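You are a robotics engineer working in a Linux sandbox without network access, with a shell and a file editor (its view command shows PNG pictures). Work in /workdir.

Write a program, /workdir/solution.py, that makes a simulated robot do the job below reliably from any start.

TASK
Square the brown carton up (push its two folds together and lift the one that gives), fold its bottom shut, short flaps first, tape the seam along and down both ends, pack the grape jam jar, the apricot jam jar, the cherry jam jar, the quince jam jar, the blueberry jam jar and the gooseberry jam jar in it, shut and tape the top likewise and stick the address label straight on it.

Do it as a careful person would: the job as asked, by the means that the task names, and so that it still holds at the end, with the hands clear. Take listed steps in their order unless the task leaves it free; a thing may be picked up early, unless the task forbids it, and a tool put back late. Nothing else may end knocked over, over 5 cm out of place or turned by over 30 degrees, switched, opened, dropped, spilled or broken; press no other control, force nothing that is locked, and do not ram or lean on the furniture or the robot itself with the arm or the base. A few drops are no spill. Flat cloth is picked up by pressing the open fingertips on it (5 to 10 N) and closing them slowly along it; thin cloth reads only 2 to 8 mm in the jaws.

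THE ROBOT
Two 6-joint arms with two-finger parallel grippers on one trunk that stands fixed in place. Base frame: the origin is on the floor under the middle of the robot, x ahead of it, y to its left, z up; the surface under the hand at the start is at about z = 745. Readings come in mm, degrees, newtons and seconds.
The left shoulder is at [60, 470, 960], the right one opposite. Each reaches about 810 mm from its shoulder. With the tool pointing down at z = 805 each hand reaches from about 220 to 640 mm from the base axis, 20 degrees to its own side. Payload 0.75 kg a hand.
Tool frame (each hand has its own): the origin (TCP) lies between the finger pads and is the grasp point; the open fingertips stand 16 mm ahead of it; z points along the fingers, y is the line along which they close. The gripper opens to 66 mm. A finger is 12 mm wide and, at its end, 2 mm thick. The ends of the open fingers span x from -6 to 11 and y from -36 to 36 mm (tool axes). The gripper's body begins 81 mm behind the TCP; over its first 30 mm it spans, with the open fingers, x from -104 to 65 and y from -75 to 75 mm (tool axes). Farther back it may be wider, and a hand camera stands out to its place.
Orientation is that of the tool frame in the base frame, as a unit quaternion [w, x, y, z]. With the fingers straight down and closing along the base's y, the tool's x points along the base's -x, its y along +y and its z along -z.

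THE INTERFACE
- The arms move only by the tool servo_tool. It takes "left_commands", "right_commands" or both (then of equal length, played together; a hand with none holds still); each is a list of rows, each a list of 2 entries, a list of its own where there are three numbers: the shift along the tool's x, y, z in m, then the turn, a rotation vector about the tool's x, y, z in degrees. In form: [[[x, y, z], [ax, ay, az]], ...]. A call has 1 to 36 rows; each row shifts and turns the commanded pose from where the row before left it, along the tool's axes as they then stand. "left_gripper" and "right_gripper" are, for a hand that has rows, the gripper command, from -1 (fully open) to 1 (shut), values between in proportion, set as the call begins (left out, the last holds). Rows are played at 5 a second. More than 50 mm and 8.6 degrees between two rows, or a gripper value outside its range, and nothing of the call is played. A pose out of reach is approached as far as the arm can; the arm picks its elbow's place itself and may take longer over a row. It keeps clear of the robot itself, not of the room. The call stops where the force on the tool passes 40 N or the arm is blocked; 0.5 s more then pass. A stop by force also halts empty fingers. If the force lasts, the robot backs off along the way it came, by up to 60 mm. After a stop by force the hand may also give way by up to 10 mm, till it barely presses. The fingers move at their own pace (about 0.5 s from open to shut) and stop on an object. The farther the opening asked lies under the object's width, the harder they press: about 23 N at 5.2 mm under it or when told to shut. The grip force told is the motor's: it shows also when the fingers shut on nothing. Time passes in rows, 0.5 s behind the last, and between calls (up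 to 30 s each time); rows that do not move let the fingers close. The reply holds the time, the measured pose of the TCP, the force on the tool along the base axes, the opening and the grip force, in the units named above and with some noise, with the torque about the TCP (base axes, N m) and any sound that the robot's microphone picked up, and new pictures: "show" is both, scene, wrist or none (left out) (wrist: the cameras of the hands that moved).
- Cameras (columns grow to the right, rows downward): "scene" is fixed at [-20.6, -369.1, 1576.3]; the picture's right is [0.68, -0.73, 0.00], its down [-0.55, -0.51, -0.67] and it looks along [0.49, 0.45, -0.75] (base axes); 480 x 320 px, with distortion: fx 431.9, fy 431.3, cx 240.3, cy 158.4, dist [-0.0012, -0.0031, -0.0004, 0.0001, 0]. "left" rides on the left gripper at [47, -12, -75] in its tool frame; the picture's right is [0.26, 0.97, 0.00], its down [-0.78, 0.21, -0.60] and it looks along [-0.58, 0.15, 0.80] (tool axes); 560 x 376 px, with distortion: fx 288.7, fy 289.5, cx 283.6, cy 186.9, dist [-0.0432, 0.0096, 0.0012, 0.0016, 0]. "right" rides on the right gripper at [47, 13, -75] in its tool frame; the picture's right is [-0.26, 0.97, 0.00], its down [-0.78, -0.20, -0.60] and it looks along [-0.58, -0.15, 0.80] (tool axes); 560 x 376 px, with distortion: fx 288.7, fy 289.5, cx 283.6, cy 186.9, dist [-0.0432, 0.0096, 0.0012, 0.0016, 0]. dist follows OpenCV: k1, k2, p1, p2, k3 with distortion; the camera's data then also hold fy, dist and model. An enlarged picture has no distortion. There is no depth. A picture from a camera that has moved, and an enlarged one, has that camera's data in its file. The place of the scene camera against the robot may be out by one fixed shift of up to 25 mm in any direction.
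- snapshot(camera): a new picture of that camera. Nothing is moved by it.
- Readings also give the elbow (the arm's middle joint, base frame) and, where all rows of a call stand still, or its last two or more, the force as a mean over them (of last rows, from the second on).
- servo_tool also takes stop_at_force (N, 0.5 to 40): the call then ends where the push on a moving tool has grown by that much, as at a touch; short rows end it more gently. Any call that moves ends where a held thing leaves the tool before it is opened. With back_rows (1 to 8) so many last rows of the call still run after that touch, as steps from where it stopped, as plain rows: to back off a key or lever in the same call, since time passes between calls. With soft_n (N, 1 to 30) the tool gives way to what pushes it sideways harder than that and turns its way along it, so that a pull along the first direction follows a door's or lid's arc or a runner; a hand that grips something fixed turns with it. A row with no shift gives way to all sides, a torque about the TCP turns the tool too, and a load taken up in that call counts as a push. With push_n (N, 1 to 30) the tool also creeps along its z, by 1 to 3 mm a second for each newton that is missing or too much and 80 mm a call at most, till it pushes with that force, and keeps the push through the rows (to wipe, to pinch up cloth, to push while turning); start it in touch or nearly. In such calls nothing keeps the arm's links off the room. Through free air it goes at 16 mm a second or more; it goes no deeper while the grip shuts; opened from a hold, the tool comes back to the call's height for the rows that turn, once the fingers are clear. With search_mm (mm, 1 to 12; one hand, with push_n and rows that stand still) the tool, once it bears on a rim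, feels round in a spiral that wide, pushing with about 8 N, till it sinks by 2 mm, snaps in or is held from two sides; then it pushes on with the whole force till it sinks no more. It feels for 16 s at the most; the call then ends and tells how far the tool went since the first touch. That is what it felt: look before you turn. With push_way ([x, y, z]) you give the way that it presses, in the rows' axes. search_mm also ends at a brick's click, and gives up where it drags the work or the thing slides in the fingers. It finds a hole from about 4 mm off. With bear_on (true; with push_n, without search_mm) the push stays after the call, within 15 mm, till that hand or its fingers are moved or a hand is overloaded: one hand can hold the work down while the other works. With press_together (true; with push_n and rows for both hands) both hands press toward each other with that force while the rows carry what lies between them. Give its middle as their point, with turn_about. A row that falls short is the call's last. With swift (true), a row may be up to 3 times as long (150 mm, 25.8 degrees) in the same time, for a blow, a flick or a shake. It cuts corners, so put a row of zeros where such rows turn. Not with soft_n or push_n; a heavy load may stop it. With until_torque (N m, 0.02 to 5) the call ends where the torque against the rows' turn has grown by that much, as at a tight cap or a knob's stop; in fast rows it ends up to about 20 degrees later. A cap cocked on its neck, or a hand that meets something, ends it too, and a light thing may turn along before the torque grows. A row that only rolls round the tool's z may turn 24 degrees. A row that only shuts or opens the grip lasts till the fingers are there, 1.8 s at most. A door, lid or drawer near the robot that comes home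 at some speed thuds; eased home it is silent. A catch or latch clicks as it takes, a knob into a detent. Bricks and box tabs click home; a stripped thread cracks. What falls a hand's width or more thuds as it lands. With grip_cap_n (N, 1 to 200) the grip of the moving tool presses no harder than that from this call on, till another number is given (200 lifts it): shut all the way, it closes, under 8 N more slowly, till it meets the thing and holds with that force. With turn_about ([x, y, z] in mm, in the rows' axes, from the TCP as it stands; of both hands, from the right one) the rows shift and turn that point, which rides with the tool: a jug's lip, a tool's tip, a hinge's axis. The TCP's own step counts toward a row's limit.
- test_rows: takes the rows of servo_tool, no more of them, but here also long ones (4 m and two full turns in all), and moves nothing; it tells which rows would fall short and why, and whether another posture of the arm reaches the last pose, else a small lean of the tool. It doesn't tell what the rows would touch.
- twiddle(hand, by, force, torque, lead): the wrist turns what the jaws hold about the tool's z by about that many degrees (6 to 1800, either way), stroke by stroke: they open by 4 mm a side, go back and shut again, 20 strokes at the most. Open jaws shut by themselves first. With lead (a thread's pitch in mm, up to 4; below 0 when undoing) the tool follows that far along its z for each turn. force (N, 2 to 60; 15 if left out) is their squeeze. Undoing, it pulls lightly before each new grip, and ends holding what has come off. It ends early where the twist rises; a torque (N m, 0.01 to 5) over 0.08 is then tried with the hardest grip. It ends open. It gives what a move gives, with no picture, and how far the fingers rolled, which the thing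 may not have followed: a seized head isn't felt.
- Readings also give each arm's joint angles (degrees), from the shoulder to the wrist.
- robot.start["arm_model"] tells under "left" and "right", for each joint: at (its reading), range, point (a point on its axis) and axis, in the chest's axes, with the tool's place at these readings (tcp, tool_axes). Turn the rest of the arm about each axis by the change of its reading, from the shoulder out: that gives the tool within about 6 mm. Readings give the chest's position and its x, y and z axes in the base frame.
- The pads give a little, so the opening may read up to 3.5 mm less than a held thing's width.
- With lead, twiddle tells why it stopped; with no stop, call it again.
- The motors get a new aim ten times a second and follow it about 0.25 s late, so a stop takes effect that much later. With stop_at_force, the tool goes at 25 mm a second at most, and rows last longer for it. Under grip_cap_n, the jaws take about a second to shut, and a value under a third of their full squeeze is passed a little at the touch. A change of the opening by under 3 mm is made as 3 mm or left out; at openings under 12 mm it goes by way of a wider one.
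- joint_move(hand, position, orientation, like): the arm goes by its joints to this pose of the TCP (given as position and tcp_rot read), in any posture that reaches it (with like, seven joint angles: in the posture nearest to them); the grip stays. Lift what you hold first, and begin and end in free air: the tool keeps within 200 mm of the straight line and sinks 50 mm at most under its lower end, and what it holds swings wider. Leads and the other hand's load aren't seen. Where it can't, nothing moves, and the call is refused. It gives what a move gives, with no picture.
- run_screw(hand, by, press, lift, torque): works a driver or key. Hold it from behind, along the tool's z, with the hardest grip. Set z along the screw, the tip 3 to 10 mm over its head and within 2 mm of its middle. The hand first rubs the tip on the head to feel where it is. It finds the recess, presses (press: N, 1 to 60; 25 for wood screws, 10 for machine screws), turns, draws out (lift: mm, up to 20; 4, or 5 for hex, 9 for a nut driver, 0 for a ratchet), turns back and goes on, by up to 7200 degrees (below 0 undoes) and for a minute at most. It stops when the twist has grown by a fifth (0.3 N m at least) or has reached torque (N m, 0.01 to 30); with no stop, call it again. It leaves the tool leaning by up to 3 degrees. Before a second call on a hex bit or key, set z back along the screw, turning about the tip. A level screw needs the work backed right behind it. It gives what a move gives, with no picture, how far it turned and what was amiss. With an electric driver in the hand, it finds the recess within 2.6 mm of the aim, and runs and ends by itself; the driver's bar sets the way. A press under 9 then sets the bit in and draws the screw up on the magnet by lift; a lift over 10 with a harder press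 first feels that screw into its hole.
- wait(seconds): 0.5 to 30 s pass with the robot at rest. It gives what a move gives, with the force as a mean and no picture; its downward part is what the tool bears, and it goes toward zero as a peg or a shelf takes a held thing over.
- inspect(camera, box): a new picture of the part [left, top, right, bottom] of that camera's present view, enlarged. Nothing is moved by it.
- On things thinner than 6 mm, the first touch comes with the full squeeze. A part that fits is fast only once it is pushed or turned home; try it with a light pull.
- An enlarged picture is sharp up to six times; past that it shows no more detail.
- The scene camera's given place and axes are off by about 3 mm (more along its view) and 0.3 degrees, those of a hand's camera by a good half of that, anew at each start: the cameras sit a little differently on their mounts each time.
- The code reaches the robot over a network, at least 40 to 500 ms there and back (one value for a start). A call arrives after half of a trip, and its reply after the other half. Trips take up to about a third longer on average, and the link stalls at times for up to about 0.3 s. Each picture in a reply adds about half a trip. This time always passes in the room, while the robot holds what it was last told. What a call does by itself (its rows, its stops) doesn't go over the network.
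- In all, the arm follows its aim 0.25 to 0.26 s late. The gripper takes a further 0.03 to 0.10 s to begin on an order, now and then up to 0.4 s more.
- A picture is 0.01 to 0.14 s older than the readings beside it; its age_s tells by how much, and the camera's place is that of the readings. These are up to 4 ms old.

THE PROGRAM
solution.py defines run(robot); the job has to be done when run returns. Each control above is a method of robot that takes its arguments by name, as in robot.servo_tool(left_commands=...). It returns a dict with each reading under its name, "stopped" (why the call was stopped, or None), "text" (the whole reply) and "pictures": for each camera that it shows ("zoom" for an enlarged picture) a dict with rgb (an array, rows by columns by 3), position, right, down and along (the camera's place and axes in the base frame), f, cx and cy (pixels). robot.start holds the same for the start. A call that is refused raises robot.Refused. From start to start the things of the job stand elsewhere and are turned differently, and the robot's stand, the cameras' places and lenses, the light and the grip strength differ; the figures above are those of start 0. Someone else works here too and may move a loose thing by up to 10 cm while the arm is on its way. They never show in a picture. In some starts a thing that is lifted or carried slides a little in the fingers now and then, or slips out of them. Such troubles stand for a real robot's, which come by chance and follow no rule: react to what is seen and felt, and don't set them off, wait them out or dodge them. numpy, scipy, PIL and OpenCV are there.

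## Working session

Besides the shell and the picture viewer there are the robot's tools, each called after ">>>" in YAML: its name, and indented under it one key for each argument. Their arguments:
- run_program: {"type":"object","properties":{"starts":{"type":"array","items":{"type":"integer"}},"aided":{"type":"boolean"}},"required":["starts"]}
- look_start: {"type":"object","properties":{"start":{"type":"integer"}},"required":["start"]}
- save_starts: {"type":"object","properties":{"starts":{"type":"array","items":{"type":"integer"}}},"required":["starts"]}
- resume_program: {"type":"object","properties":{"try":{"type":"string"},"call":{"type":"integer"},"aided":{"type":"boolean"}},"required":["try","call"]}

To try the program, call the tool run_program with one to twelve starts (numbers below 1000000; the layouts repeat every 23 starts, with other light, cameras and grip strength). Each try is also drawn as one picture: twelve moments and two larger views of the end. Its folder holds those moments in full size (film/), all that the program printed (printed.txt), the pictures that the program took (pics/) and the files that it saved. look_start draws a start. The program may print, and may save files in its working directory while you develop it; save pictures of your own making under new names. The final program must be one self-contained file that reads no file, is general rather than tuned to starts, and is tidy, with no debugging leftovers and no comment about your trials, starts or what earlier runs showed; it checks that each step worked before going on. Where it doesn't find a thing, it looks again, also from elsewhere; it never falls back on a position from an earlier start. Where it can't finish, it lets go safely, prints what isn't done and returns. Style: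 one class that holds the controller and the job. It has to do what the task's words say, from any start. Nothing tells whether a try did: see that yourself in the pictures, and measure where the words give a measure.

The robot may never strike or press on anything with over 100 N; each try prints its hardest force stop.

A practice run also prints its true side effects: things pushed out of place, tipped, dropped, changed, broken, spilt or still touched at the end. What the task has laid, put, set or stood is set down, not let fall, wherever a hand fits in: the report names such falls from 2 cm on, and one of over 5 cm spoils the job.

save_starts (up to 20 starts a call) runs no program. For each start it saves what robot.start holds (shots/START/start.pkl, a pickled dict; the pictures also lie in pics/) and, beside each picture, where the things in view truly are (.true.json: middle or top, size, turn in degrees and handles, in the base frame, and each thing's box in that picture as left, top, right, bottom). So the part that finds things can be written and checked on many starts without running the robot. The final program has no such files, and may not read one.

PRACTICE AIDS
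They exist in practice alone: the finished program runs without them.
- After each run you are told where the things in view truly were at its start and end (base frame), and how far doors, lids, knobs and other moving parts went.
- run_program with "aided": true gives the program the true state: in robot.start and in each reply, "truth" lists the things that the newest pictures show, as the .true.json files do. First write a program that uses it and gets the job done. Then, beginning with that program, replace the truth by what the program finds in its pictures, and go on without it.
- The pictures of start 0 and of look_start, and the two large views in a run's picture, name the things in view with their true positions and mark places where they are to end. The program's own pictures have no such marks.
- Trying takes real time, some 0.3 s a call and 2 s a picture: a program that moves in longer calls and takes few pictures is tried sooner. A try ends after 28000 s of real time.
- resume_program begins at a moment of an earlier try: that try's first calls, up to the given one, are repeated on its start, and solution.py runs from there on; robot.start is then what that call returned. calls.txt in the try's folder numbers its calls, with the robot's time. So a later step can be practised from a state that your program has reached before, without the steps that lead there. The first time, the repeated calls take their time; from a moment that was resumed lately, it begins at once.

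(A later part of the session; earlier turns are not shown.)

```bash
cd /workdir && cat p1_geo.py
```

```text
"""Set up a flat carton, pack six jam jars in it, tape it shut and label it."""
from functools import cache, partial
from heapq import heappop, heappush
from itertools import product, takewhile

import cv2
import numpy as np
from scipy.optimize import least_squares, linear_sum_assignment
from scipy.spatial.transform import Rotation

HANDS = ("left", "right")
SIDE = {"left": -1, "right": 1}
EX, EY, EZ = np.eye(3)
TABLE = 745.0

# The arm: its six joints leave out the third reading, which never moves.
LIMITS = np.array([[-175, 175], [-104, 70], [2, 178], [-175, 175], [-105, 126], [-175, 175.0]])
PEDESTAL, UPPER_ARM, FOREARM, HAND, ELBOW_BEND = 127.0, 305.94, 300.0, 199.7, 11.31
FRICTION = np.array([0.245, 0.19, 0.41, 0.09, 0.09, 0.26])
FRICTION_OF_LOAD = np.array([0, 0.37, 0, 0, 0, 0])
SOFTNESS = np.array([0.65, 0.169, 0.144, 0.58, 0.412, 0.93])
LEVERS = np.array([8, 8, 6, 3, 3.5, 0.8])
TIP = np.array([3, 0, 16.0])
CAMERA = np.array([47, 0, -75.0])
NO_LOAD = 0.0, np.zeros(3), np.zeros((0, 3))

# The carton: half its inner length and width, its board, and its flaps (long, short).
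LONG, SHORT, BOARD = 100.0, 70.0, 3.5
HINGE, FLAP = (48.5, 44.5), (70.0, 71.0)
OPEN, SHUT = (0, 0, 0, 0), (90, 90, 90, 90)
WORK_YAW = -36.5

# The jars in the order of packing, and where they go in the carton.
JARS = ("grape", "apricot", "cherry", "quince", "blueberry", "gooseberry")
SLOTS = ((1, -1), (-1, -1), (1, 1), (-1, 1), (0, -1), (0, 1))
JAR_RADIUS, JAR_HEIGHT, LID_LEVEL = 25.0, 57.0, TABLE + 67

# The tape gun in its own frame: from the middle of the handle, x toward the roller and z along the roll's axis.
ROLL, ROLLER = np.array([126, 24, 0.0]), np.array([234.5, -34, 0.0])
GUN_LEVEL, GUN_MASS, GUN_CENTRE = TABLE + 29, 0.62, np.array([109, 28, 0.0])

LABEL_LENGTH, LABEL_WIDTH, LABEL_LEVEL = 114.0, 76.0, TABLE + 75


# ---------------------------------------------------------------------- vectors and poses

def vec(*a):
    return np.array(a, float)


def unit(v):
    return np.asarray(v, float) / np.linalg.norm(v)


def rot(axis, degrees=1.0):
    return cv2.Rodrigues(np.asarray(axis, float) * np.radians(degrees))[0]


def rotvec(R):
    return Rotation.from_matrix(R).as_rotvec(degrees=True)


def cos(degrees):
    return np.cos(np.radians(degrees))


def sin(degrees):
    return np.sin(np.radians(degrees))


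def wrap(degrees):
    return (degrees + 180) % 360 - 180


def heading(yaw):
    return vec(cos(yaw), sin(yaw), 0)


def yaw_of(way):
    return np.degrees(np.arctan2(way[1], way[0]))


def slant(toward, lean):
    """The way down, leaning by so many degrees toward a level way."""
    return toward * sin(lean) - EZ * cos(lean)


def frame(z, x=None, y=None):
    """Axes with the given z, and x or y as near as may be to the one given."""
    z = unit(z)
    if x is None:
        x = np.cross(y, z)
    x = unit(x - z * (z @ x))
    return np.c_[x, np.cross(z, x), z]


def down(yaw=0.0, pitch=0.0, roll=0.0):
    """Tool axes with the fingers down; a negative pitch leans them toward the yaw's way."""
    return rot(EZ, yaw) @ rot(EY, pitch) @ rot(EX, roll) @ np.diag([-1.0, 1, -1])


def tips_at(point, R):
    """The pose that has the middle of the fingertips at the point."""
    return point - R @ TIP, R


def moved(pose, by):
    return pose[0] + by, pose[1]


def backed(pose, distance):
    return moved(pose, -distance * pose[1][:, 2])


def fork(point, way, lean, side, roll, width):
    """The rear finger's pad at the point, to push along a level way; the hand leans back, and aside by `side`."""
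    R = rot(way, side) @ frame(slant(way, lean), x=roll * np.cross(way, EZ))
    across = R[:, 1] * np.sign(R[:, 1] @ way)
    return tips_at(point + across * width / 2 + 6 * abs(sin(side)) * EZ, R)


def claw(point, way, aside, rise, roll):
    """One open finger's pad at the point, facing along the way and upward; the hand comes in from aside."""
    face = (way * cos(12) - aside * sin(12)) * cos(22) + EZ * sin(22)
    level = unit(np.cross(EZ, face))
    level *= np.sign(level @ aside)
    upward = np.cross(face, level)
    back = level * cos(rise) + upward * np.sign(upward[2]) * sin(rise)
    R = frame(-back * cos(5) - face * sin(5), y=roll * (face * cos(5) - back * sin(5)))
    return tips_at(point + R @ vec(-6 * np.sign(R[:, 0] @ way), 33 * roll, 0), R)


def looking(target, yaw, rise, distance, roll=0):
    """The pose from which the hand's camera sees the target clear of the fingers."""
    way = slant(heading(yaw), 90 - rise)
    R = rot(way, roll) @ down(yaw, rise - 60)
    return target - distance * way - R @ CAMERA, R


def line(start, waypoints, step=30.0, turn=6.0, about=TIP):
    """Poses along straight legs, on which the tool point `about` moves evenly."""
    (p0, R0), poses = start, []
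    for p, R in waypoints:
        v, a, b = rotvec(R0.T @ R), p0 + R0 @ about, p + R @ about
        n = int(np.ceil(max(1, np.linalg.norm(p - p0) / step, np.linalg.norm(v) / turn)))
        for t in np.arange(1, n + 1) / n:
            Rt = R0 @ rot(v, t)
            poses.append((a + (b - a) * t - Rt @ about, Rt))
        p0, R0 = p, R
    return poses


def best(options, score, enough=10.0):
    """The first option that scores enough, else the best one, with its score."""
    top = None, -9999.0
    for option in options:
        value = score(option)
        if value >= enough:
            return option, value
        if value > top[1] + 0.3:
            top = option, value
    return top


# ---------------------------------------------------------------------- the arms

def arm_at(hand, tilt=(0, 0)):
    """An arm's side, shoulder and base axes, with its pedestal tilted about x and y."""
    axes = rot((*tilt, 0))
    return SIDE[hand], vec(60, -470 * SIDE[hand], 960 - PEDESTAL) + PEDESTAL * axes[:, 2], axes


AS_READ = {hand: arm_at(hand) for hand in HANDS}


def chain(arm, q):
    """Elbow, wrist, tool axes and joint axes at these joint angles."""
    s, shoulder, base = arm
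    R1 = base @ rot(EZ, s * q[0])
    R3 = R1 @ rot(EY, q[1] + q[2])
    R4 = R3 @ rot(EZ, s * q[3])
    R = R4 @ rot(EY, q[4]) @ rot(EZ, s * q[5])
    elbow = shoulder + R1 @ vec(sin(q[1] + ELBOW_BEND), 0, cos(q[1] + ELBOW_BEND)) * UPPER_ARM
    axes = np.array([s * R1[:, 2], R1[:, 1], R1[:, 1], s * R3[:, 2], R4[:, 1], s * R[:, 2]])
    return elbow, elbow + R3[:, 2] * FOREARM, R, axes


def fk(arm, q):
    _, wrist, R, _ = chain(arm, q)
    return wrist + R[:, 2] * HAND, R


def ik(arm, pose, near=None, flip=0):
    """Joint angles for a pose: those nearest to `near`, else with the given wrist flip; None if out of reach."""
    (s, shoulder, base), (p, R) = arm, pose
    w = (p - R[:, 2] * HAND - shoulder) @ base
    d = np.linalg.norm(w)
    if not 60 < d < UPPER_ARM + FOREARM - 1:
        return None
    lift = np.degrees(np.arccos((UPPER_ARM**2 + d * d - FOREARM**2) / (2 * UPPER_ARM * d)))
    bend = np.degrees(np.arccos((UPPER_ARM**2 + FOREARM**2 - d * d) / (2 * UPPER_ARM * FOREARM)))
    q1, q2, q3 = yaw_of(w), np.degrees(np.arccos(w[2] / d)) - lift - ELBOW_BEND, 180 - bend + ELBOW_BEND
    M = (base @ rot(EZ, q1) @ rot(EY, q2 + q3)).T @ R
    q4, q5, q6 = yaw_of(M[:, 2]), np.degrees(np.arccos(np.clip(M[2, 2], -1, 1))), yaw_of((-M[2, 0], M[2, 1]))
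    both = [vec(s * q1, q2, q3, s * q4, q5, s * q6),
            vec(s * q1, q2, q3, s * wrap(q4 + 180), -q5, s * wrap(q6 + 180))]
    if near is None:
        return both[flip]
    return min((near + wrap(q - near) for q in both), key=lambda q: abs(q - near).sum())


def follow(arm, poses, q):
    """Joint angles along the poses, going on from q; None if one is out of reach."""
    angles = []
    for pose in poses:
        q = None if q is None else ik(arm, pose, q)
        if q is None:
            return None
        angles.append(q)
    return np.array(angles)


def margin(q):
    """Degrees left to the nearest joint limit."""
    return -999.0 if q is None else min((q - LIMITS[:, 0]).min(), (LIMITS[:, 1] - q).min())


def comfort(angles):
    """How far a run of joint angles keeps from the limits, a straight wrist and a straight elbow."""
    if angles is None:
        return -999.0
    return 2 * min(margin(angles) - 6, (angles[:, 4] * np.sign(angles[0, 4])).min() - 10, angles[:, 2].min() - 28)


def sag(arm, q, load, push):
    """Degrees by which each joint gives way to gravity and to the tool's push.

    The load is a mass and its place in the tool; the push is a force in the base frame and its place in the tool.
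    """
    elbow, wrist, R, axes = chain(arm, q)
    shoulder, weight = arm[1], -9.81 * EZ
    forces = [((shoulder + elbow) / 2, 0.55 * weight), ((elbow + wrist) / 2, 0.78 * weight),
              (wrist + R @ vec(-9, 0, 95), 0.87 * weight), (wrist + R @ (load[1] + HAND * EZ), load[0] * weight),
              (wrist + R @ (push[3:] + HAND * EZ), -push[:3])]
    places, forces = np.array(forces).transpose(1, 0, 2)
    pivots = zip([shoulder] * 2 + [elbow] + [wrist] * 3, (0, 0, 1, 2, 2, 2), axes)
    return SOFTNESS * [np.cross(places[k:] - pivot, forces[k:]).sum(0) @ axis for pivot, k, axis in pivots] / 1000


# ---------------------------------------------------------------------- shapes and distances

def block(low, high, place=(0, 0, 0), axes=np.eye(3)):
    """A box from corner to corner in the given frame, as its middle, axes and half sizes."""
    low, high = vec(*low), vec(*high)
    return place + axes @ (low + high) / 2, axes, abs(high - low) / 2


def skin(blocks, spacing=20.0):
    """Points all over the faces of the blocks."""
    points = []
    for middle, axes, half in blocks:
        grid = np.stack(np.meshgrid(*[np.linspace(-1, 1, 2 + int(2 * h / spacing)) for h in half]), -1).reshape(-1, 3)
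        points.append(middle + (grid[abs(grid).max(1) == 1] * half) @ axes.T)
    return np.concatenate(points)


def gaps(points, blocks):
    """Each point's distance from the nearest block; negative inside one."""
    out = np.full(len(points), 99.0)
    centre, radius = (points.max(0) + points.min(0)) / 2, np.linalg.norm(np.ptp(points, axis=0)) / 2
    for middle, axes, half in blocks:
        if (abs((centre - middle) @ axes) - half).max() < radius + 40:
            d = abs((points - middle) @ axes) - half
            out = np.minimum(out, np.sqrt((np.maximum(d, 0) ** 2).sum(1)) + np.minimum(d.max(1), 0))
    return out


# The gripper's body in the tool frame: rail, hand camera, depth camera and motor.
BODY = [block((-22, -75, -108), (22, 75, -81)), block((20, -28, -104), (65, 28, -76)),
        block((-104, -23, -147), (-40, 23, -103)), block((-42, -32, -200), (28, 32, -108))]
BODY_SKIN = skin(BODY, 24)
PLATFORM = block((-300, -700, 774), (184, 700, 840))
TABLE_TOP = block((0, -900, TABLE - 99), (999, 900, TABLE))
GUN = [block((-65, -11, -15), (70, 11, 15)), block((70, -30, -29), (180, 78, 29)),
       block((150, -47, -29), (246, 0, 29))]


def finger_skin(width):
    """Points on the edges of both tapered fingers, from their tips back."""
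    t = np.linspace(0, 90, 10)
    x, inner, outer = np.minimum(6 + 0.33 * t, 30), 0.09 * t, np.minimum(2 + 0.42 * t, 24)
    return np.stack([np.c_[TIP[0] + a * x, b * (width / 2 + y), TIP[2] - t]
                     for a in (-1, 1) for b in (-1, 1) for y in (inner, outer)], 1).reshape(-1, 3)


def clearance(arm, q, blocks, width=66.0):
    """The distance of hand and forearm from the blocks; only the fingers may come down to the table."""
    elbow, wrist, R, _ = chain(arm, q)
    hand = wrist + (np.r_[BODY_SKIN, finger_skin(width)] + HAND * EZ) @ R.T
    return min(gaps(hand, blocks).min(), gaps(np.linspace(wrist, elbow, 9), blocks).min() - 42,
               hand[:len(BODY_SKIN), 2].min() - TABLE)


def arm_blocks(arm, q):
    elbow, wrist, R, _ = chain(arm, q)
    p = wrist + HAND * R[:, 2]
    return [(p + R @ middle, R, half) for middle, _, half in BODY] + [
        block((-20, -45, -81), (20, 45, -20), p, R),
        block((-40, -40, -30), (40, 40, FOREARM), wrist, frame(elbow - wrist, x=EZ + 0.01))]


# ---------------------------------------------------------------------- the carton

def carton(x, y, yaw, roll=0, skew=90, upper=OPEN, lower=OPEN):
    """A carton's state. Its own z runs from the lower to the upper flaps; `skew` is 90 when it is square.

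    The flaps are given by how far they are folded in, on the walls at its -y, +x, +y and -x.
    """
    return vec(x, y, yaw, roll, skew, *upper, *lower)


def carton_corners(state):
    side = vec(cos(state[4]), sin(state[4]), 0)
    return [a * LONG * EX + b * SHORT * side for a, b in ((-1, -1), (1, -1), (1, 1), (-1, 1))]


def own_plates(state):
    """The four walls and the eight flaps as blocks, in the carton's own frame."""
    corners, walls, flaps = carton_corners(state), [], [[], []]
    for k in range(4):
        a, b = corners[k], corners[(k + 1) % 4]
        half, hinge = (LONG, SHORT)[k % 2], HINGE[k % 2]
        along = (b - a) / (2 * half)
        axes = np.array([[along[0], -along[1], 0], [along[1], along[0], 0], [0, 0, 1]])
        middle = (a + b) / 2 - BOARD / 2 * axes[:, 1]
        walls.append((middle, axes, vec(half, BOARD / 2, hinge)))
        for end, sign in enumerate((1, -1)):
            turned = axes @ rot(EX, -sign * state[5 + 4 * end + k])
            flaps[end].append((middle + sign * (hinge * EZ + FLAP[k % 2] / 2 * turned[:, 2]), turned,
                               vec(half - 2, BOARD / 2, FLAP[k % 2] / 2)))
    return walls + flaps[0] + flaps[1]


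def carton_pose(state, own=None):
    """The carton's middle and axes as it rests on the table."""
    K = rot(EZ, state[2]) @ rot(EX, state[3])
    lowest = min(K[2] @ middle - abs(K[2] @ axes) @ half for middle, axes, half in own or own_plates(state))
    return vec(state[0], state[1], TABLE - lowest), K


def plates(state):
    own = own_plates(state)
    M, K = carton_pose(state, own)
    return [(M + K @ middle, K @ axes, half) for middle, axes, half in own]


def hinge_of(M, way, long):
    """The middle of the upper hinge whose flap folds along the way."""
    return M - ((SHORT if long else LONG) + BOARD / 2) * way + HINGE[not long] * EZ


def on_flap(M, way, long, angle, radius):
    """A point on the outside of that flap, folded in by the angle."""
    return hinge_of(M, way, long) + rot(np.cross(EZ, way), angle) @ (radius * EZ - BOARD / 2 * way)


def pinching(state, flap, angle, radius, along, lean, roll):
    """The jaws on an upper flap of the upright carton, from above and leaning along the flap."""
    middle, axes, half = plates(state)[flap]
    way, edge = axes[:, 1], -axes[:, 0]
    turn = rot(edge, angle)
    return tips_at(middle + half[2] * EZ + turn @ (radius * EZ + along * edge),
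                   turn @ frame(slant(edge, lean), y=roll * way))


def changed(state, place=None, yaw=None, roll=None, skew=None, upper=None):
    new = state.copy()
    for part, value in ((slice(2), place), (2, yaw), (3, roll), (4, skew), (slice(5, 9), upper)):
        if value is not None:
            new[part] = value
    return new


def outline(*states):
    return np.concatenate([skin(plates(state), 40) for state in states])


def ground(state):
    """The point of the table under the carton's middle, and the level ways along and across the carton."""
    return vec(state[0], state[1], TABLE), heading(state[2]), heading(state[2] + 90)


def diagonal(skew):
    """The length of the diagonal between the two folds, and its angle from the long walls."""
    half = LONG * EX + SHORT * heading(skew)
    return 2 * np.linalg.norm(half), yaw_of(half)


# ---------------------------------------------------------------------- how the hands meet the carton

def squeezing(hand, turn, along, state, gap=0, up=0):
    """Both open fingers against the edge of the flat that faces this way from its length."""
    middle, out, edge = ground(changed(state, yaw=state[2] + turn))
    half = LONG + SHORT + 2 if turn % 180 == 0 else HINGE[0] + FLAP[0]
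    out = out * -SIDE[hand]
    return tips_at(middle + along * edge + (half + gap + 6) * out + (up + 1) * EZ, frame(slant(-out, 8), x=-out))


def pinning(side, state, turn, roll, across, height):
    """The shut fingers, aslant, on the ledge by which the flat's lower flap juts out on the right (side 1) or left."""
    middle, u, v = ground(state)
    v = side * v
    way = rot(EZ, side * turn) @ v
    R = frame(slant(way, 45), x=roll * np.cross(way, EZ))
    return tips_at(middle - 80 * u - (across + 1 + 6 * abs(sin(turn))) * v + (height + 1.4) * EZ, R)


def hooking(side, aside, rise, state, angle, beyond=0, radius=2 * SHORT):
    """One finger behind the flat's far fold, which has risen by the angle."""
    middle, u, v = ground(state)
    point = middle + (LONG - SHORT + beyond + radius * cos(angle)) * u + side * aside * v + radius * sin(angle) * EZ
    return claw(point, -u, side * v, rise, side)


def cradling(hand, place, skew, gap=0):
    """The half-open jaws round a fold of the standing tube, whose folds lie left and right of the place."""
    length, angle = diagonal(skew)
    out = -SIDE[hand] * heading(90 - angle + skew / 2)
    point = vec(*place, TABLE + 138) - SIDE[hand] * (length / 2 + gap) * EY
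    R = frame(slant(-out, 60), x=-EZ)
    return tips_at(point + out * (BOARD - 13 * cos(skew / 2)) / sin(skew / 2) + 6 * R[:, 0] * np.sign(R[:, 0] @ out), R)


def carrying(start, end, lift, flap, along, turn, pitch, roll):
    """Poses that take an upper long flap in the jaws, lift the carton by it and set it down in another state.

    The jaws bend the flap outward: by the pitch as they take it, and then by as much as the carton's weight does.
    """
    own, outward = own_plates(start), (flap - 1) * EY
    point = own[flap][0] + vec(along, 0, HINGE[0] + 14)

    def holding(share, bend):
        (M, K), bent = carton_pose(start + (end - start) * share, own), rot(np.cross(EZ, outward), bend)
        return tips_at(M + K @ point, K @ bent @ frame(rot(EY, turn) @ -EZ, y=roll * EY))

    taking, down_again = holding(0, pitch), moved(holding(1, 8), 3 * EZ)
    held = [moved(holding(share, 10), lift * EZ) for share in np.linspace(max(pitch - 10, 0) / 90, 1, 10)]
    landing = moved(down_again, 14 * EZ - 14 * rot(EZ, end[2]) @ outward)
    return [moved(taking, 75 * carton_pose(start, own)[1][:, 2]), taking, *held, landing, down_again, backed(down_again, 80)]


def folding(M, way, long, width, along, lean, side, roll, angle, radius, out=0):
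    """A finger's pad on the outside of a flap."""
    point = on_flap(M, way, long, angle, radius) + along * np.cross(EZ, way) - out * way
    return fork(point, way, lean, side, roll, width)


def creeping(M, way, along, side, roll, angle, radius, out=0, lean=None):
    """The shut fingers on the outside of a long flap, with the hand far over to one end of it."""
    edge = np.cross(EZ, way)
    lean = np.interp(angle, (0, 90), (28, 10)) if lean is None else lean
    point = on_flap(M, way, True, angle, radius) + along * edge - out * way + 6 * sin(side) * EZ
    return tips_at(point, rot(edge, -lean) @ frame(slant(edge, side), y=roll * way))


def tipping(hand, roll, point, yaw, swing, gap):
    """A finger's pad on an end wall, level with the point."""
    way = -SIDE[hand] * heading(yaw)
    R = rot(heading(yaw), -swing) @ frame(slant(way, 30), x=roll * heading(yaw + 90))
    return tips_at(point - (LONG + BOARD + gap) * way + 33 * R[:, 1] * np.sign(R[:, 1] @ way), R)


def gun_axes(u, tilt):
    """The gun's axes as it runs against the way u, roller down; a negative tilt has the roller trail."""
    x, z = slant(-u, tilt), np.cross(u, EZ)
    return np.c_[x, np.cross(z, x), z]
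```

```bash
cd /workdir && cat p2_img.py p3_ctl.py p4_vis.py
```

```text
# ---------------------------------------------------------------------- pictures

def project(view, points):
    """Pixels of base-frame points in a view; points behind the camera land far outside."""
    X = (np.asarray(points, float) - view["C"]) @ view["R"]
    z = np.maximum(X[..., 2], 1e-3)
    x, y = np.clip(X[..., 0] / z, -2, 2), np.clip(X[..., 1] / z, -2, 2)
    k1, k2, p1, p2, _ = view["dist"]
    r2 = x * x + y * y
    g = 1 + k1 * r2 + k2 * r2 * r2
    return np.stack([view["cx"] + view["f"] * (x * g + 2 * p1 * x * y + p2 * (r2 + 2 * x * x)),
                     view["cy"] + view["fy"] * (y * g + p1 * (r2 + 2 * y * y) + 2 * p2 * x * y)], -1)


def sample(image, pixels, nearest=False):
    """The image's values at an array of pixels; zero outside."""
    u = np.asarray(pixels, np.float32)
    flat = u if u.ndim == 3 else u.reshape(1, -1, 2)
    out = cv2.remap(image, flat[..., 0], flat[..., 1], cv2.INTER_NEAREST if nearest else cv2.INTER_LINEAR)
    return out.reshape(u.shape[:-1] + image.shape[2:])


def clear_of_fingers(rgb):
    """Mask of a hand's picture without the large black shapes at its lower rim."""
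    level = cv2.GaussianBlur(rgb.max(2), (0, 0), 1.5)
    dark = (level < 0.27 * np.percentile(level, 85)).astype(np.uint8)
    _, parts = cv2.connectedComponents(cv2.morphologyEx(dark, cv2.MORPH_OPEN, np.ones((5, 5))))
    rim = np.r_[parts[-1], parts[110:, 0], parts[110:, -1]]
    return cv2.erode(1 - np.isin(parts, rim[rim > 0]).astype(np.uint8), np.ones((7, 7)), borderValue=0)


def camera_pose(view, errors):
    """Where a hand's camera truly is, given the errors of the joints' zeros, of its seat and of the pedestal."""
    p, R = fk(arm_at(view["hand"], errors[12:]), view["q"] + errors[:6])
    place, axes = view["in_tool"]
    return p + R @ (place + errors[6:9]), R @ rot(errors[9:12]) @ axes


def table_features(view):
    """SIFT features of the view laid flat on the table: places, rays and descriptors."""
    cell, height = 1.25, TABLE + 5
    x, y = np.meshgrid(np.arange(170, 900, cell), np.arange(-750, 750, cell))
    plane = np.stack([x, y, np.full_like(x, height)], -1)
    pixels = project(view, plane)
    flat = sample(cv2.cvtColor(view["rgb"], cv2.COLOR_RGB2GRAY), pixels)
    mask = sample(cv2.erode(view["clear"], np.ones((7, 7))), pixels, nearest=True)
    mask[np.linalg.norm(plane - view["C"], axis=-1) > 2.0 * (view["C"][2] - TABLE)] = 0
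    sift = cv2.SIFT_create(contrastThreshold=0.01, edgeThreshold=12)
    keys = {(round(k.pt[0]), round(k.pt[1])): k for k in sift.detect(flat, mask) if k.size > 3}
    for key in keys.values():
        key.angle = 0
    keys, descriptors = sift.compute(flat, list(keys.values()))
    if len(keys) < 10:
        return None
    places = np.array([[170 + k.pt[0] * cell, -750 + k.pt[1] * cell, height] for k in keys])
    return places, (places - view["C"]) @ view["R"], np.sqrt(descriptors / descriptors.sum(1, keepdims=True))


def matched_rays(one, other):
    """Pairs of rays to the same marks on the table, from the features of two views."""
    distance = np.sqrt(np.maximum(2 - 2 * one[2] @ other[2].T, 0))
    distance[np.linalg.norm(one[0][:, None] - other[0], axis=2) > 95] = 2
    nearest, two = distance.argmin(1), np.partition(distance, 1, axis=1)
    mutual = distance.argmin(0)[nearest] == np.arange(len(nearest))
    i = np.flatnonzero(mutual & (two[:, 0] < np.minimum(0.85 * two[:, 1], 0.55)))
    if len(i) >= 10:
        _, inliers = cv2.findHomography(one[0][i, :2], other[0][nearest[i], :2], cv2.RANSAC, 2.5)
        if inliers is not None and inliers.sum() >= 10:
            i = i[inliers[:, 0] > 0][:80]
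            return np.stack([one[1][i], other[1][nearest[i]]], 1)
    return np.zeros((0, 2, 3))


def common_marks(views):
    """For each mark that two views share: the numbers of those views, and their rays to it."""
    features = [(k, found) for k, found in enumerate(map(table_features, views)) if found]
    matches = [((a, b), matched_rays(one, other)) for a, one in features for b, other in features if b < a]
    pairs = np.array([pair for pair, rays in matches for _ in rays])
    if len(pairs) < 200:
        raise RuntimeError("the table shows too few marks")
    return pairs, np.concatenate([rays for _, rays in matches])


class Packer:
    """The controller of both arms, the camera work and the job.

    Whatever goes wrong in a step raises RuntimeError; the step is then tried anew from a fresh look.
    """

    def __init__(self, robot):
        self.robot, self.last = robot, robot.start
        self.arm = dict(AS_READ)
        self.errors = {hand: np.zeros(14) for hand in HANDS}
        self.load = {hand: NO_LOAD for hand in HANDS}
        self.command, self.q, self.slack, self.push = {}, {}, {}, {}
        self.things = {"unseen": [block((0, -900, 0), (900, 900, TABLE + 110)),
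                                  block((0, -320, 0), (20, 320, 400), vec(590, 0, TABLE), rot(EY, 20))]}
        self.box = self.gun = self.gun_home = self.grasp = self.label = None
        self.jars = {}
        for hand in HANDS:
            self.resync(hand)

    # ------------------------------------------------------------------ arm control

    def call(self, tool, **arguments):
        reply = getattr(self.robot, tool)(**arguments)
        if "left_position" in reply:
            self.last = reply
        return reply

    def read_pose(self, hand):
        w, x, y, z = self.last[hand + "_tcp_rot"]
        return vec(*self.last[hand + "_position"]), Rotation.from_quat([x, y, z, w]).as_matrix()

    def read_joints(self, hand):
        q = np.delete(vec(*self.last[hand + "_joint angles"]), 2)
        exact = ik(AS_READ[hand], self.read_pose(hand), q)
        return q if exact is None or abs(exact - q).max() > 1 else exact

    def measured(self, hand):
        """Where the tool truly is."""
        return fk(self.arm[hand], self.read_joints(hand) + self.errors[hand][:6])

    def aim(self, hand):
        """Where the tool was last meant to be."""
        return fk(self.arm[hand], self.q[hand])

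    def lag(self, hand, spot=TIP):
        """How far a point of the tool is from where it was meant to be."""
        (p, R), (p0, R0) = self.measured(hand), self.aim(hand)
        return p + R @ spot - p0 - R0 @ spot

    def resync(self, hand):
        """Take the present pose as the commanded one, as the robot does after a stop."""
        self.command[hand] = self.read_pose(hand)
        self.q[hand] = self.read_joints(hand) + self.errors[hand][:6]
        self.slack[hand], self.push[hand] = np.zeros(6), np.r_[0, 0, 0, TIP]

    def motor_pose(self, hand):
        """The pose to command so that the soft joints come to their aim against gravity, friction and the push."""
        give = sag(self.arm[hand], self.q[hand], self.load[hand], self.push[hand])
        drag = (FRICTION + FRICTION_OF_LOAD * abs(give)) * self.slack[hand]
        return fk(AS_READ[hand], self.q[hand] - give + drag - self.errors[hand][:6])

    def check(self, reply, hands):
        short = [hand for hand in hands if f"{hand} hand out of reach" in reply["text"]]
        for hand in HANDS if reply["stopped"] else short:
            self.resync(hand)
        if reply["stopped"] or short:
            raise RuntimeError(reply["stopped"] or f"the {short[0]} hand fell short")

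    def play(self, paths, grips=None, pushes=None, **options):
        """Move the hands through their lists of poses together, let them come to rest, and tell what was heard.

        On the way each hand's push goes over to the one given: a force and, if not the fingertips, its place.
        """
        count, plans, heard = max(len(poses) for poses in paths.values()), {}, ""
        for hand, poses in paths.items():
            angles = follow(self.arm[hand], poses, self.q[hand])
            if angles is None or margin(angles - self.errors[hand][:6]) < 1.5:
                raise RuntimeError(f"the {hand} hand can't reach its place")
            angles = [self.q[hand], *angles] + [angles[-1]] * (count + 2 - len(poses))
            slack, old, plans[hand] = self.slack[hand], self.push[hand], []
            new = np.r_[(pushes or {}).get(hand, old), TIP][:6]
            for k, (before, q) in enumerate(zip(angles, angles[1:])):
                slack = np.clip(slack + (q - before) / 0.15, -1, 1)
                plans[hand].append((q, slack, old + (new - old) * min(1, (k + 1) / count)))
            plans[hand].append((angles[-1], np.zeros(6), new))
        for first in range(0, count + 3, 36):
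            arguments = dict(options)
            for hand, plan in plans.items():
                rows = arguments[hand + "_commands"] = []
                for self.q[hand], self.slack[hand], self.push[hand] in plan[first:first + 36]:
                    (p0, R0), (p, R) = self.command[hand], self.motor_pose(hand)
                    share = 1 / max(1, np.linalg.norm(p - p0) / 49, np.linalg.norm(rotvec(R0.T @ R)) / 8.5)
                    shift, turn = share * (p - p0), share * rotvec(R0.T @ R)
                    rows.append([(shift @ R0 / 1000).tolist(), turn.tolist()])
                    self.command[hand] = p0 + shift, R0 @ rot(turn)
                if hand in (grips or {}):
                    arguments[hand + "_gripper"] = float(1 - np.clip(grips[hand], 0, 66) / 33)
            reply = self.call("servo_tool", **arguments)
            self.check(reply, paths)
            heard += str(reply.get("heard", ""))
        return heard

    def move(self, hand, *waypoints, step=20.0, turn=6.0, about=TIP, grip=None, push=None, **options):
        poses = line(self.aim(hand), waypoints or [self.aim(hand)] * 2, step, turn, about)
        return self.play({hand: poses}, None if grip is None else {hand: grip},
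                         None if push is None else {hand: np.r_[push, about]}, **options)

    def move_both(self, makers, *keys, step=12.0, grip=None, pushes=None):
        """Both hands go in step through the poses that their makers give for the keys."""
        paths = {hand: [self.aim(hand)] for hand in HANDS}
        for key in keys:
            legs = {hand: line(paths[hand][-1], [makers[hand](*key)], step) for hand in HANDS}
            count = max(len(leg) for leg in legs.values())
            for hand, leg in legs.items():
                (p0, R0), (p, R) = paths[hand][-1], leg[-1]
                paths[hand] += [tips_at((p0 + R0 @ TIP) * (1 - t) + (p + R @ TIP) * t, R0 @ rot(rotvec(R0.T @ R), t))
                                for t in np.arange(1, count + 1) / count]
        self.play({hand: poses[1:] for hand, poses in paths.items()},
                  None if grip is None else dict.fromkeys(HANDS, grip), pushes)

    def shift(self, hand, by, **options):
        return self.move(hand, moved(self.aim(hand), by), **options)

    def grip(self, hand, width, **options):
        self.move(hand, grip=width, **options)
        return self.last[hand + "_gripper_width"]

    def settle(self, hand, within=1.2):
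        """In free air, close up on the aim."""
        for _ in range(4):
            if np.linalg.norm(self.lag(hand)) < within:
                return
            error = self.q[hand] - self.read_joints(hand) - self.errors[hand][:6]
            self.slack[hand] = np.sign(error) * (abs(error) * LEVERS > within / 4)
            self.play({hand: [self.aim(hand)]})

    def bear(self, hand, force, spot=TIP, most=12.0):
        """Press with the force, and tell how far from the aim the surface was met; the aim goes there."""
        way, total = unit(force), 0.0
        self.move(hand, push=force, about=spot)
        for _ in range(3):
            further = np.clip(total + self.lag(hand, spot) @ way, -most, most) - total
            if abs(further) < 1.5:
                break
            self.shift(hand, further * way, step=3)
            total += further
        return total * way

    def swing(self, hand, q):
        """Go straight to these joint angles, by the joints."""
        before = self.q[hand]
        self.q[hand], self.slack[hand], self.push[hand] = q, np.zeros(6), np.r_[0, 0, 0, TIP]
        position, axes = self.motor_pose(hand)
        x, y, z, w = Rotation.from_matrix(axes).as_quat().tolist()
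        try:
            reply = self.call("joint_move", hand=hand, position=position.tolist(), orientation=[w, x, y, z],
                              like=np.insert(q - self.errors[hand][:6], 2, 0).tolist())
        except self.robot.Refused:
            self.q[hand] = before
            return False
        self.command[hand] = position, axes
        self.check(reply, [hand])
        if abs(self.read_joints(hand) + self.errors[hand][:6] - q).max() > 15:
            self.q[hand] = ik(self.arm[hand], self.aim(hand), self.read_joints(hand))
            raise RuntimeError(f"the {hand} arm came into another posture")
        return True

    # ------------------------------------------------------------------ planning

    def fixed(self, *but):
        """Blocks round everything on the table but the carton and the things named."""
        return [PLATFORM] + [b for name, blocks in self.things.items() if name not in but for b in blocks]

    def other_arm(self, hand):
        other = HANDS[hand == "left"]
        return arm_blocks(self.arm[other], self.q[other])

    def around(self, hand):
        """Blocks round all that a hand has to keep clear of on its way."""
        return self.fixed() + self.other_arm(hand) + ([] if self.box is None else plates(self.box))

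    def suits(self, hand, poses, blocks=None, width=66.0, q=None):
        """How well a path suits the arm (below 0: not at all), and its joint angles in the best posture."""
        arm = self.arm[hand]
        if any(ik(arm, pose) is None for pose in poses):
            return -999.0, None
        poses = line(poses[0], poses, 35, 12)
        firsts = [ik(arm, poses[0], flip=flip) for flip in (0, 1)] if q is None else [q]
        angles = max((follow(arm, poses, first) for first in firsts), key=comfort)
        value, blocks = comfort(angles), self.fixed() if blocks is None else blocks
        if value > -15 and blocks:
            value = min(value, min(clearance(arm, q, blocks, width) for q in angles) - 3)
        return value, angles

    def choose(self, hand, maker, options, keys, blocks=None, width=66.0):
        """The maker of poses bound to the option that suits the arm at the keys, and how well it does."""
        def score(option):
            return self.suits(hand, [maker(*option, *key) for key in keys], blocks, width)[0]

        option, value = best(options, score)
        self.note("choose", hand, round(value), option)
        return partial(maker, *option or ()), value

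    def plan(self, hand, *arguments, **options):
        maker, value = self.choose(hand, *arguments, **options)
        if value < -8:
            raise RuntimeError(f"the {hand} hand has no room")
        return maker

    def room(self, hand, q, blocks):
        """The distance of the arm and its load from the blocks."""
        room, points = clearance(self.arm[hand], q, blocks), self.load[hand][2]
        if len(points):
            p, R = fk(self.arm[hand], q)
            room = min(room, gaps(p + points @ R.T, blocks).min())
        return room

    def route(self, hand, goal):
        """Joint angles by way of which the arm gets to the goal through free air."""
        arm, start = self.arm[hand], self.q[hand]
        blocks = self.around(hand) + [TABLE_TOP]
        ends = [(q, self.room(hand, q, blocks)) for q in (start, goal)]

        def free(a, b):
            return all(self.room(hand, q, blocks) >= min(30, *[room - 3 + abs(q - end).max() / 2 for end, room in ends])
                       for q in np.linspace(a, b, 3 + int(abs(b - a).max() / 3))[1:-1])

        def exits(q):
            pose = fk(arm, q)
            ways = [ik(arm, moved(backed(pose, back), up * EZ), q)
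                    for up, back in ((70, 0), (50, 50), (0, 80), (150, 0), (130, 80))]
            return [[]] + [[way] for way in ways if margin(way) > 6 and free(q, way)]

        if free(start, goal):
            return [goal]
        random = np.random.default_rng(0)
        pairs = sorted(product(exits(start), exits(goal)), key=lambda pair: len(pair[0] + pair[1]))
        for attempt in range(len(pairs) + 600):
            (out, back), between = pairs[attempt % len(pairs)], []
            if attempt >= len(pairs):
                share = random.random(6) if attempt % 2 else random.random()
                q = start + (goal - start) * share + random.normal([0, -15, -10, 0, 0, 0], [15, 15, 15, 20, 20, 20])
                if margin(q) < 8 or abs(q[4]) < 12 or q[2] < 30 or self.room(hand, q, blocks) < 30:
                    continue
                between = [q]
            legs = (out or [start]) + between + (back or [goal])
            if all(free(a, b) for a, b in zip(legs, legs[1:])):
                return out + between + back + [goal]
        raise RuntimeError(f"the {hand} arm finds no free way")

    def go(self, hand, *poses):
        """Travel through free air to the first pose, in the posture that suits all of them best."""
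        value, angles = self.suits(hand, poses, [])
        if value < -10:
            raise RuntimeError(f"the {hand} hand can't reach its place")
        legs = self.route(hand, angles[0])
        while legs:
            if self.swing(hand, legs[0]):
                legs.pop(0)
            elif abs(legs[0] - self.q[hand]).max() > 8:
                legs.insert(0, (legs[0] + self.q[hand]) / 2)
            else:
                raise RuntimeError(f"the {hand} arm finds no free way")

    def go_both(self, makers, keys):
        for hand in HANDS:
            self.go(hand, *[makers[hand](*key) for key in keys])

    def park(self, hand):
        """Take the hand aside, to where its camera overlooks the middle of the table."""
        pose = looking(vec(360, 0, TABLE + 80), 78 * SIDE[hand], 45, 520)
        if np.linalg.norm(self.aim(hand)[0] - pose[0]) > 20:
            self.go(hand, pose)
        if self.last[hand + "_gripper_width"] < 60:
            self.grip(hand, 66)

    # ------------------------------------------------------------------ cameras

    def view(self, hand):
        """A new picture of a hand's camera, with the camera put where it truly is."""
        picture = self.call("snapshot", camera=hand)["pictures"][hand]
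        axes = Rotation.from_matrix(np.c_[picture["right"], picture["down"], picture["along"]]).as_matrix()
        p, R = self.read_pose(hand)
        view = {key: picture[key] for key in ("rgb", "f", "fy", "cx", "cy", "dist")}
        view.update(hand=hand, q=self.read_joints(hand), in_tool=((picture["position"] - p) @ R, R.T @ axes),
                    clear=clear_of_fingers(picture["rgb"]))
        view["C"], view["R"] = camera_pose(view, self.errors[hand])
        return view

    def survey(self):
        """Pictures of the whole table from both hands, in varied postures."""
        stations = [(350, 420, 1070, 0, 15, 0), (420, 560, 1080, 75, 8, 0), (340, 240, 1060, 25, 15, 0),
                    (330, 190, 1050, 95, 0, 0), (250, 310, 960, 110, 30, -40), (430, 140, 920, 0, -20, -30),
                    (290, 20, 1030, -10, 40, 50), (400, 40, 980, -80, 40, 50), (280, 290, 1040, -30, 40, 30)]
        views = []
        for hand in HANDS:
            self.park(hand)
        for hand, s in SIDE.items():
            for x, y, z, yaw, pitch, roll in stations:
                self.go(hand, (vec(x, -s * y, z), down(s * yaw, pitch, s * roll)))
                views.append(self.view(hand))
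            self.park(hand)
        return views

    def calibrate(self, views, pairs, rays, blocks=()):
        """Find the errors of both arms and their cameras that make all views agree.

        The marks that the pairs of rays go to lie on the table or on top of the blocks.
        """
        spread = np.tile([2, 0.4, 0.4, 3, 3, 3, 1.8, 1.8, 1.8, 0.18, 0.18, 0.18, 0.2, 0.2], 2)

        def on_table(x):
            errors = dict(zip(HANDS, x.reshape(2, -1)))
            C, R = (np.array(a)[pairs] for a in zip(*[camera_pose(view, errors[view["hand"]]) for view in views]))
            ways = np.einsum("nkij,nkj->nki", R, rays)
            ways /= -ways[..., 2:]
            return C + ways * (C[..., 2:] - TABLE), ways

        def misfit(x):
            gap, parallax = (a[:, 0, :2] - a[:, 1, :2] for a in on_table(x))
            return (gap - heights[:, None] * parallax).ravel()

        x, heights = np.concatenate([self.errors[hand] for hand in HANDS]), np.zeros(len(pairs))
        places, ways = on_table(x)
        for height in np.arange(0, 78, 0.5) if blocks else ():
            heights[gaps((places - height * ways).mean(1), blocks) <= 0.25] = height
        for scale in (4, 2, 1.5, 1, 1, 1, 1) if blocks else (30, 15, 8, 5, 4, 3, 3):
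            r = misfit(x)
            J = np.array([misfit(x + d) - r for d in np.eye(len(x)) * 1e-3]).T / 1e-3
            weighted = J.T * (0.1 / (scale**2 + (r * r).reshape(-1, 2).sum(1).repeat(2)))
            x = x - np.linalg.solve(weighted @ J + np.diag(spread**-2), weighted @ r + x / spread**2)
        self.note("calibrated", len(pairs), np.median(abs(misfit(x))).round(2), x.reshape(2, -1).round(2).tolist())
        if blocks and np.median(abs(misfit(x))) > 1.2:
            raise RuntimeError("the pictures don't agree")
        for hand, errors in zip(HANDS, x.reshape(2, -1)):
            self.q[hand] = self.q[hand] + (errors - self.errors[hand])[:6]
            self.errors[hand], self.arm[hand] = errors, arm_at(hand, errors[12:])
        for view in views:
            view["C"], view["R"] = camera_pose(view, self.errors[view["hand"]])

    def look(self, hand, target, yaws, rises=(57, 66, 48), distances=(360, 400, 320)):
        """A view of the target from the first of these directions that suits the arm."""
        options = [(target, yaw, rise, distance) for distance in distances for rise in rises for yaw in yaws]
        self.go(hand, self.plan(hand, looking, options, [()], self.around(hand))())
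        if self.last[hand + "_gripper_width"] < 60:
            self.grip(hand, 66)
        return self.view(hand)

    def find_carton(self, *guesses, hands=HANDS):
        """Look at the carton, which should be in one of these states, from above and aside."""
        guesses = guesses or [self.box]
        self.box = guesses[0]
        for hand in hands:
            self.park(hand)
        self.track([self.view(hand) for hand in hands], guesses)

    def confirm(self, *hands):
        """Just before a touch: is the carton still where it was seen?"""
        before = self.box
        self.track([self.view(hand) for hand in hands or HANDS], [before])
        if abs(self.box - before)[:3].max() > 6:
            raise RuntimeError("the carton has moved")
```

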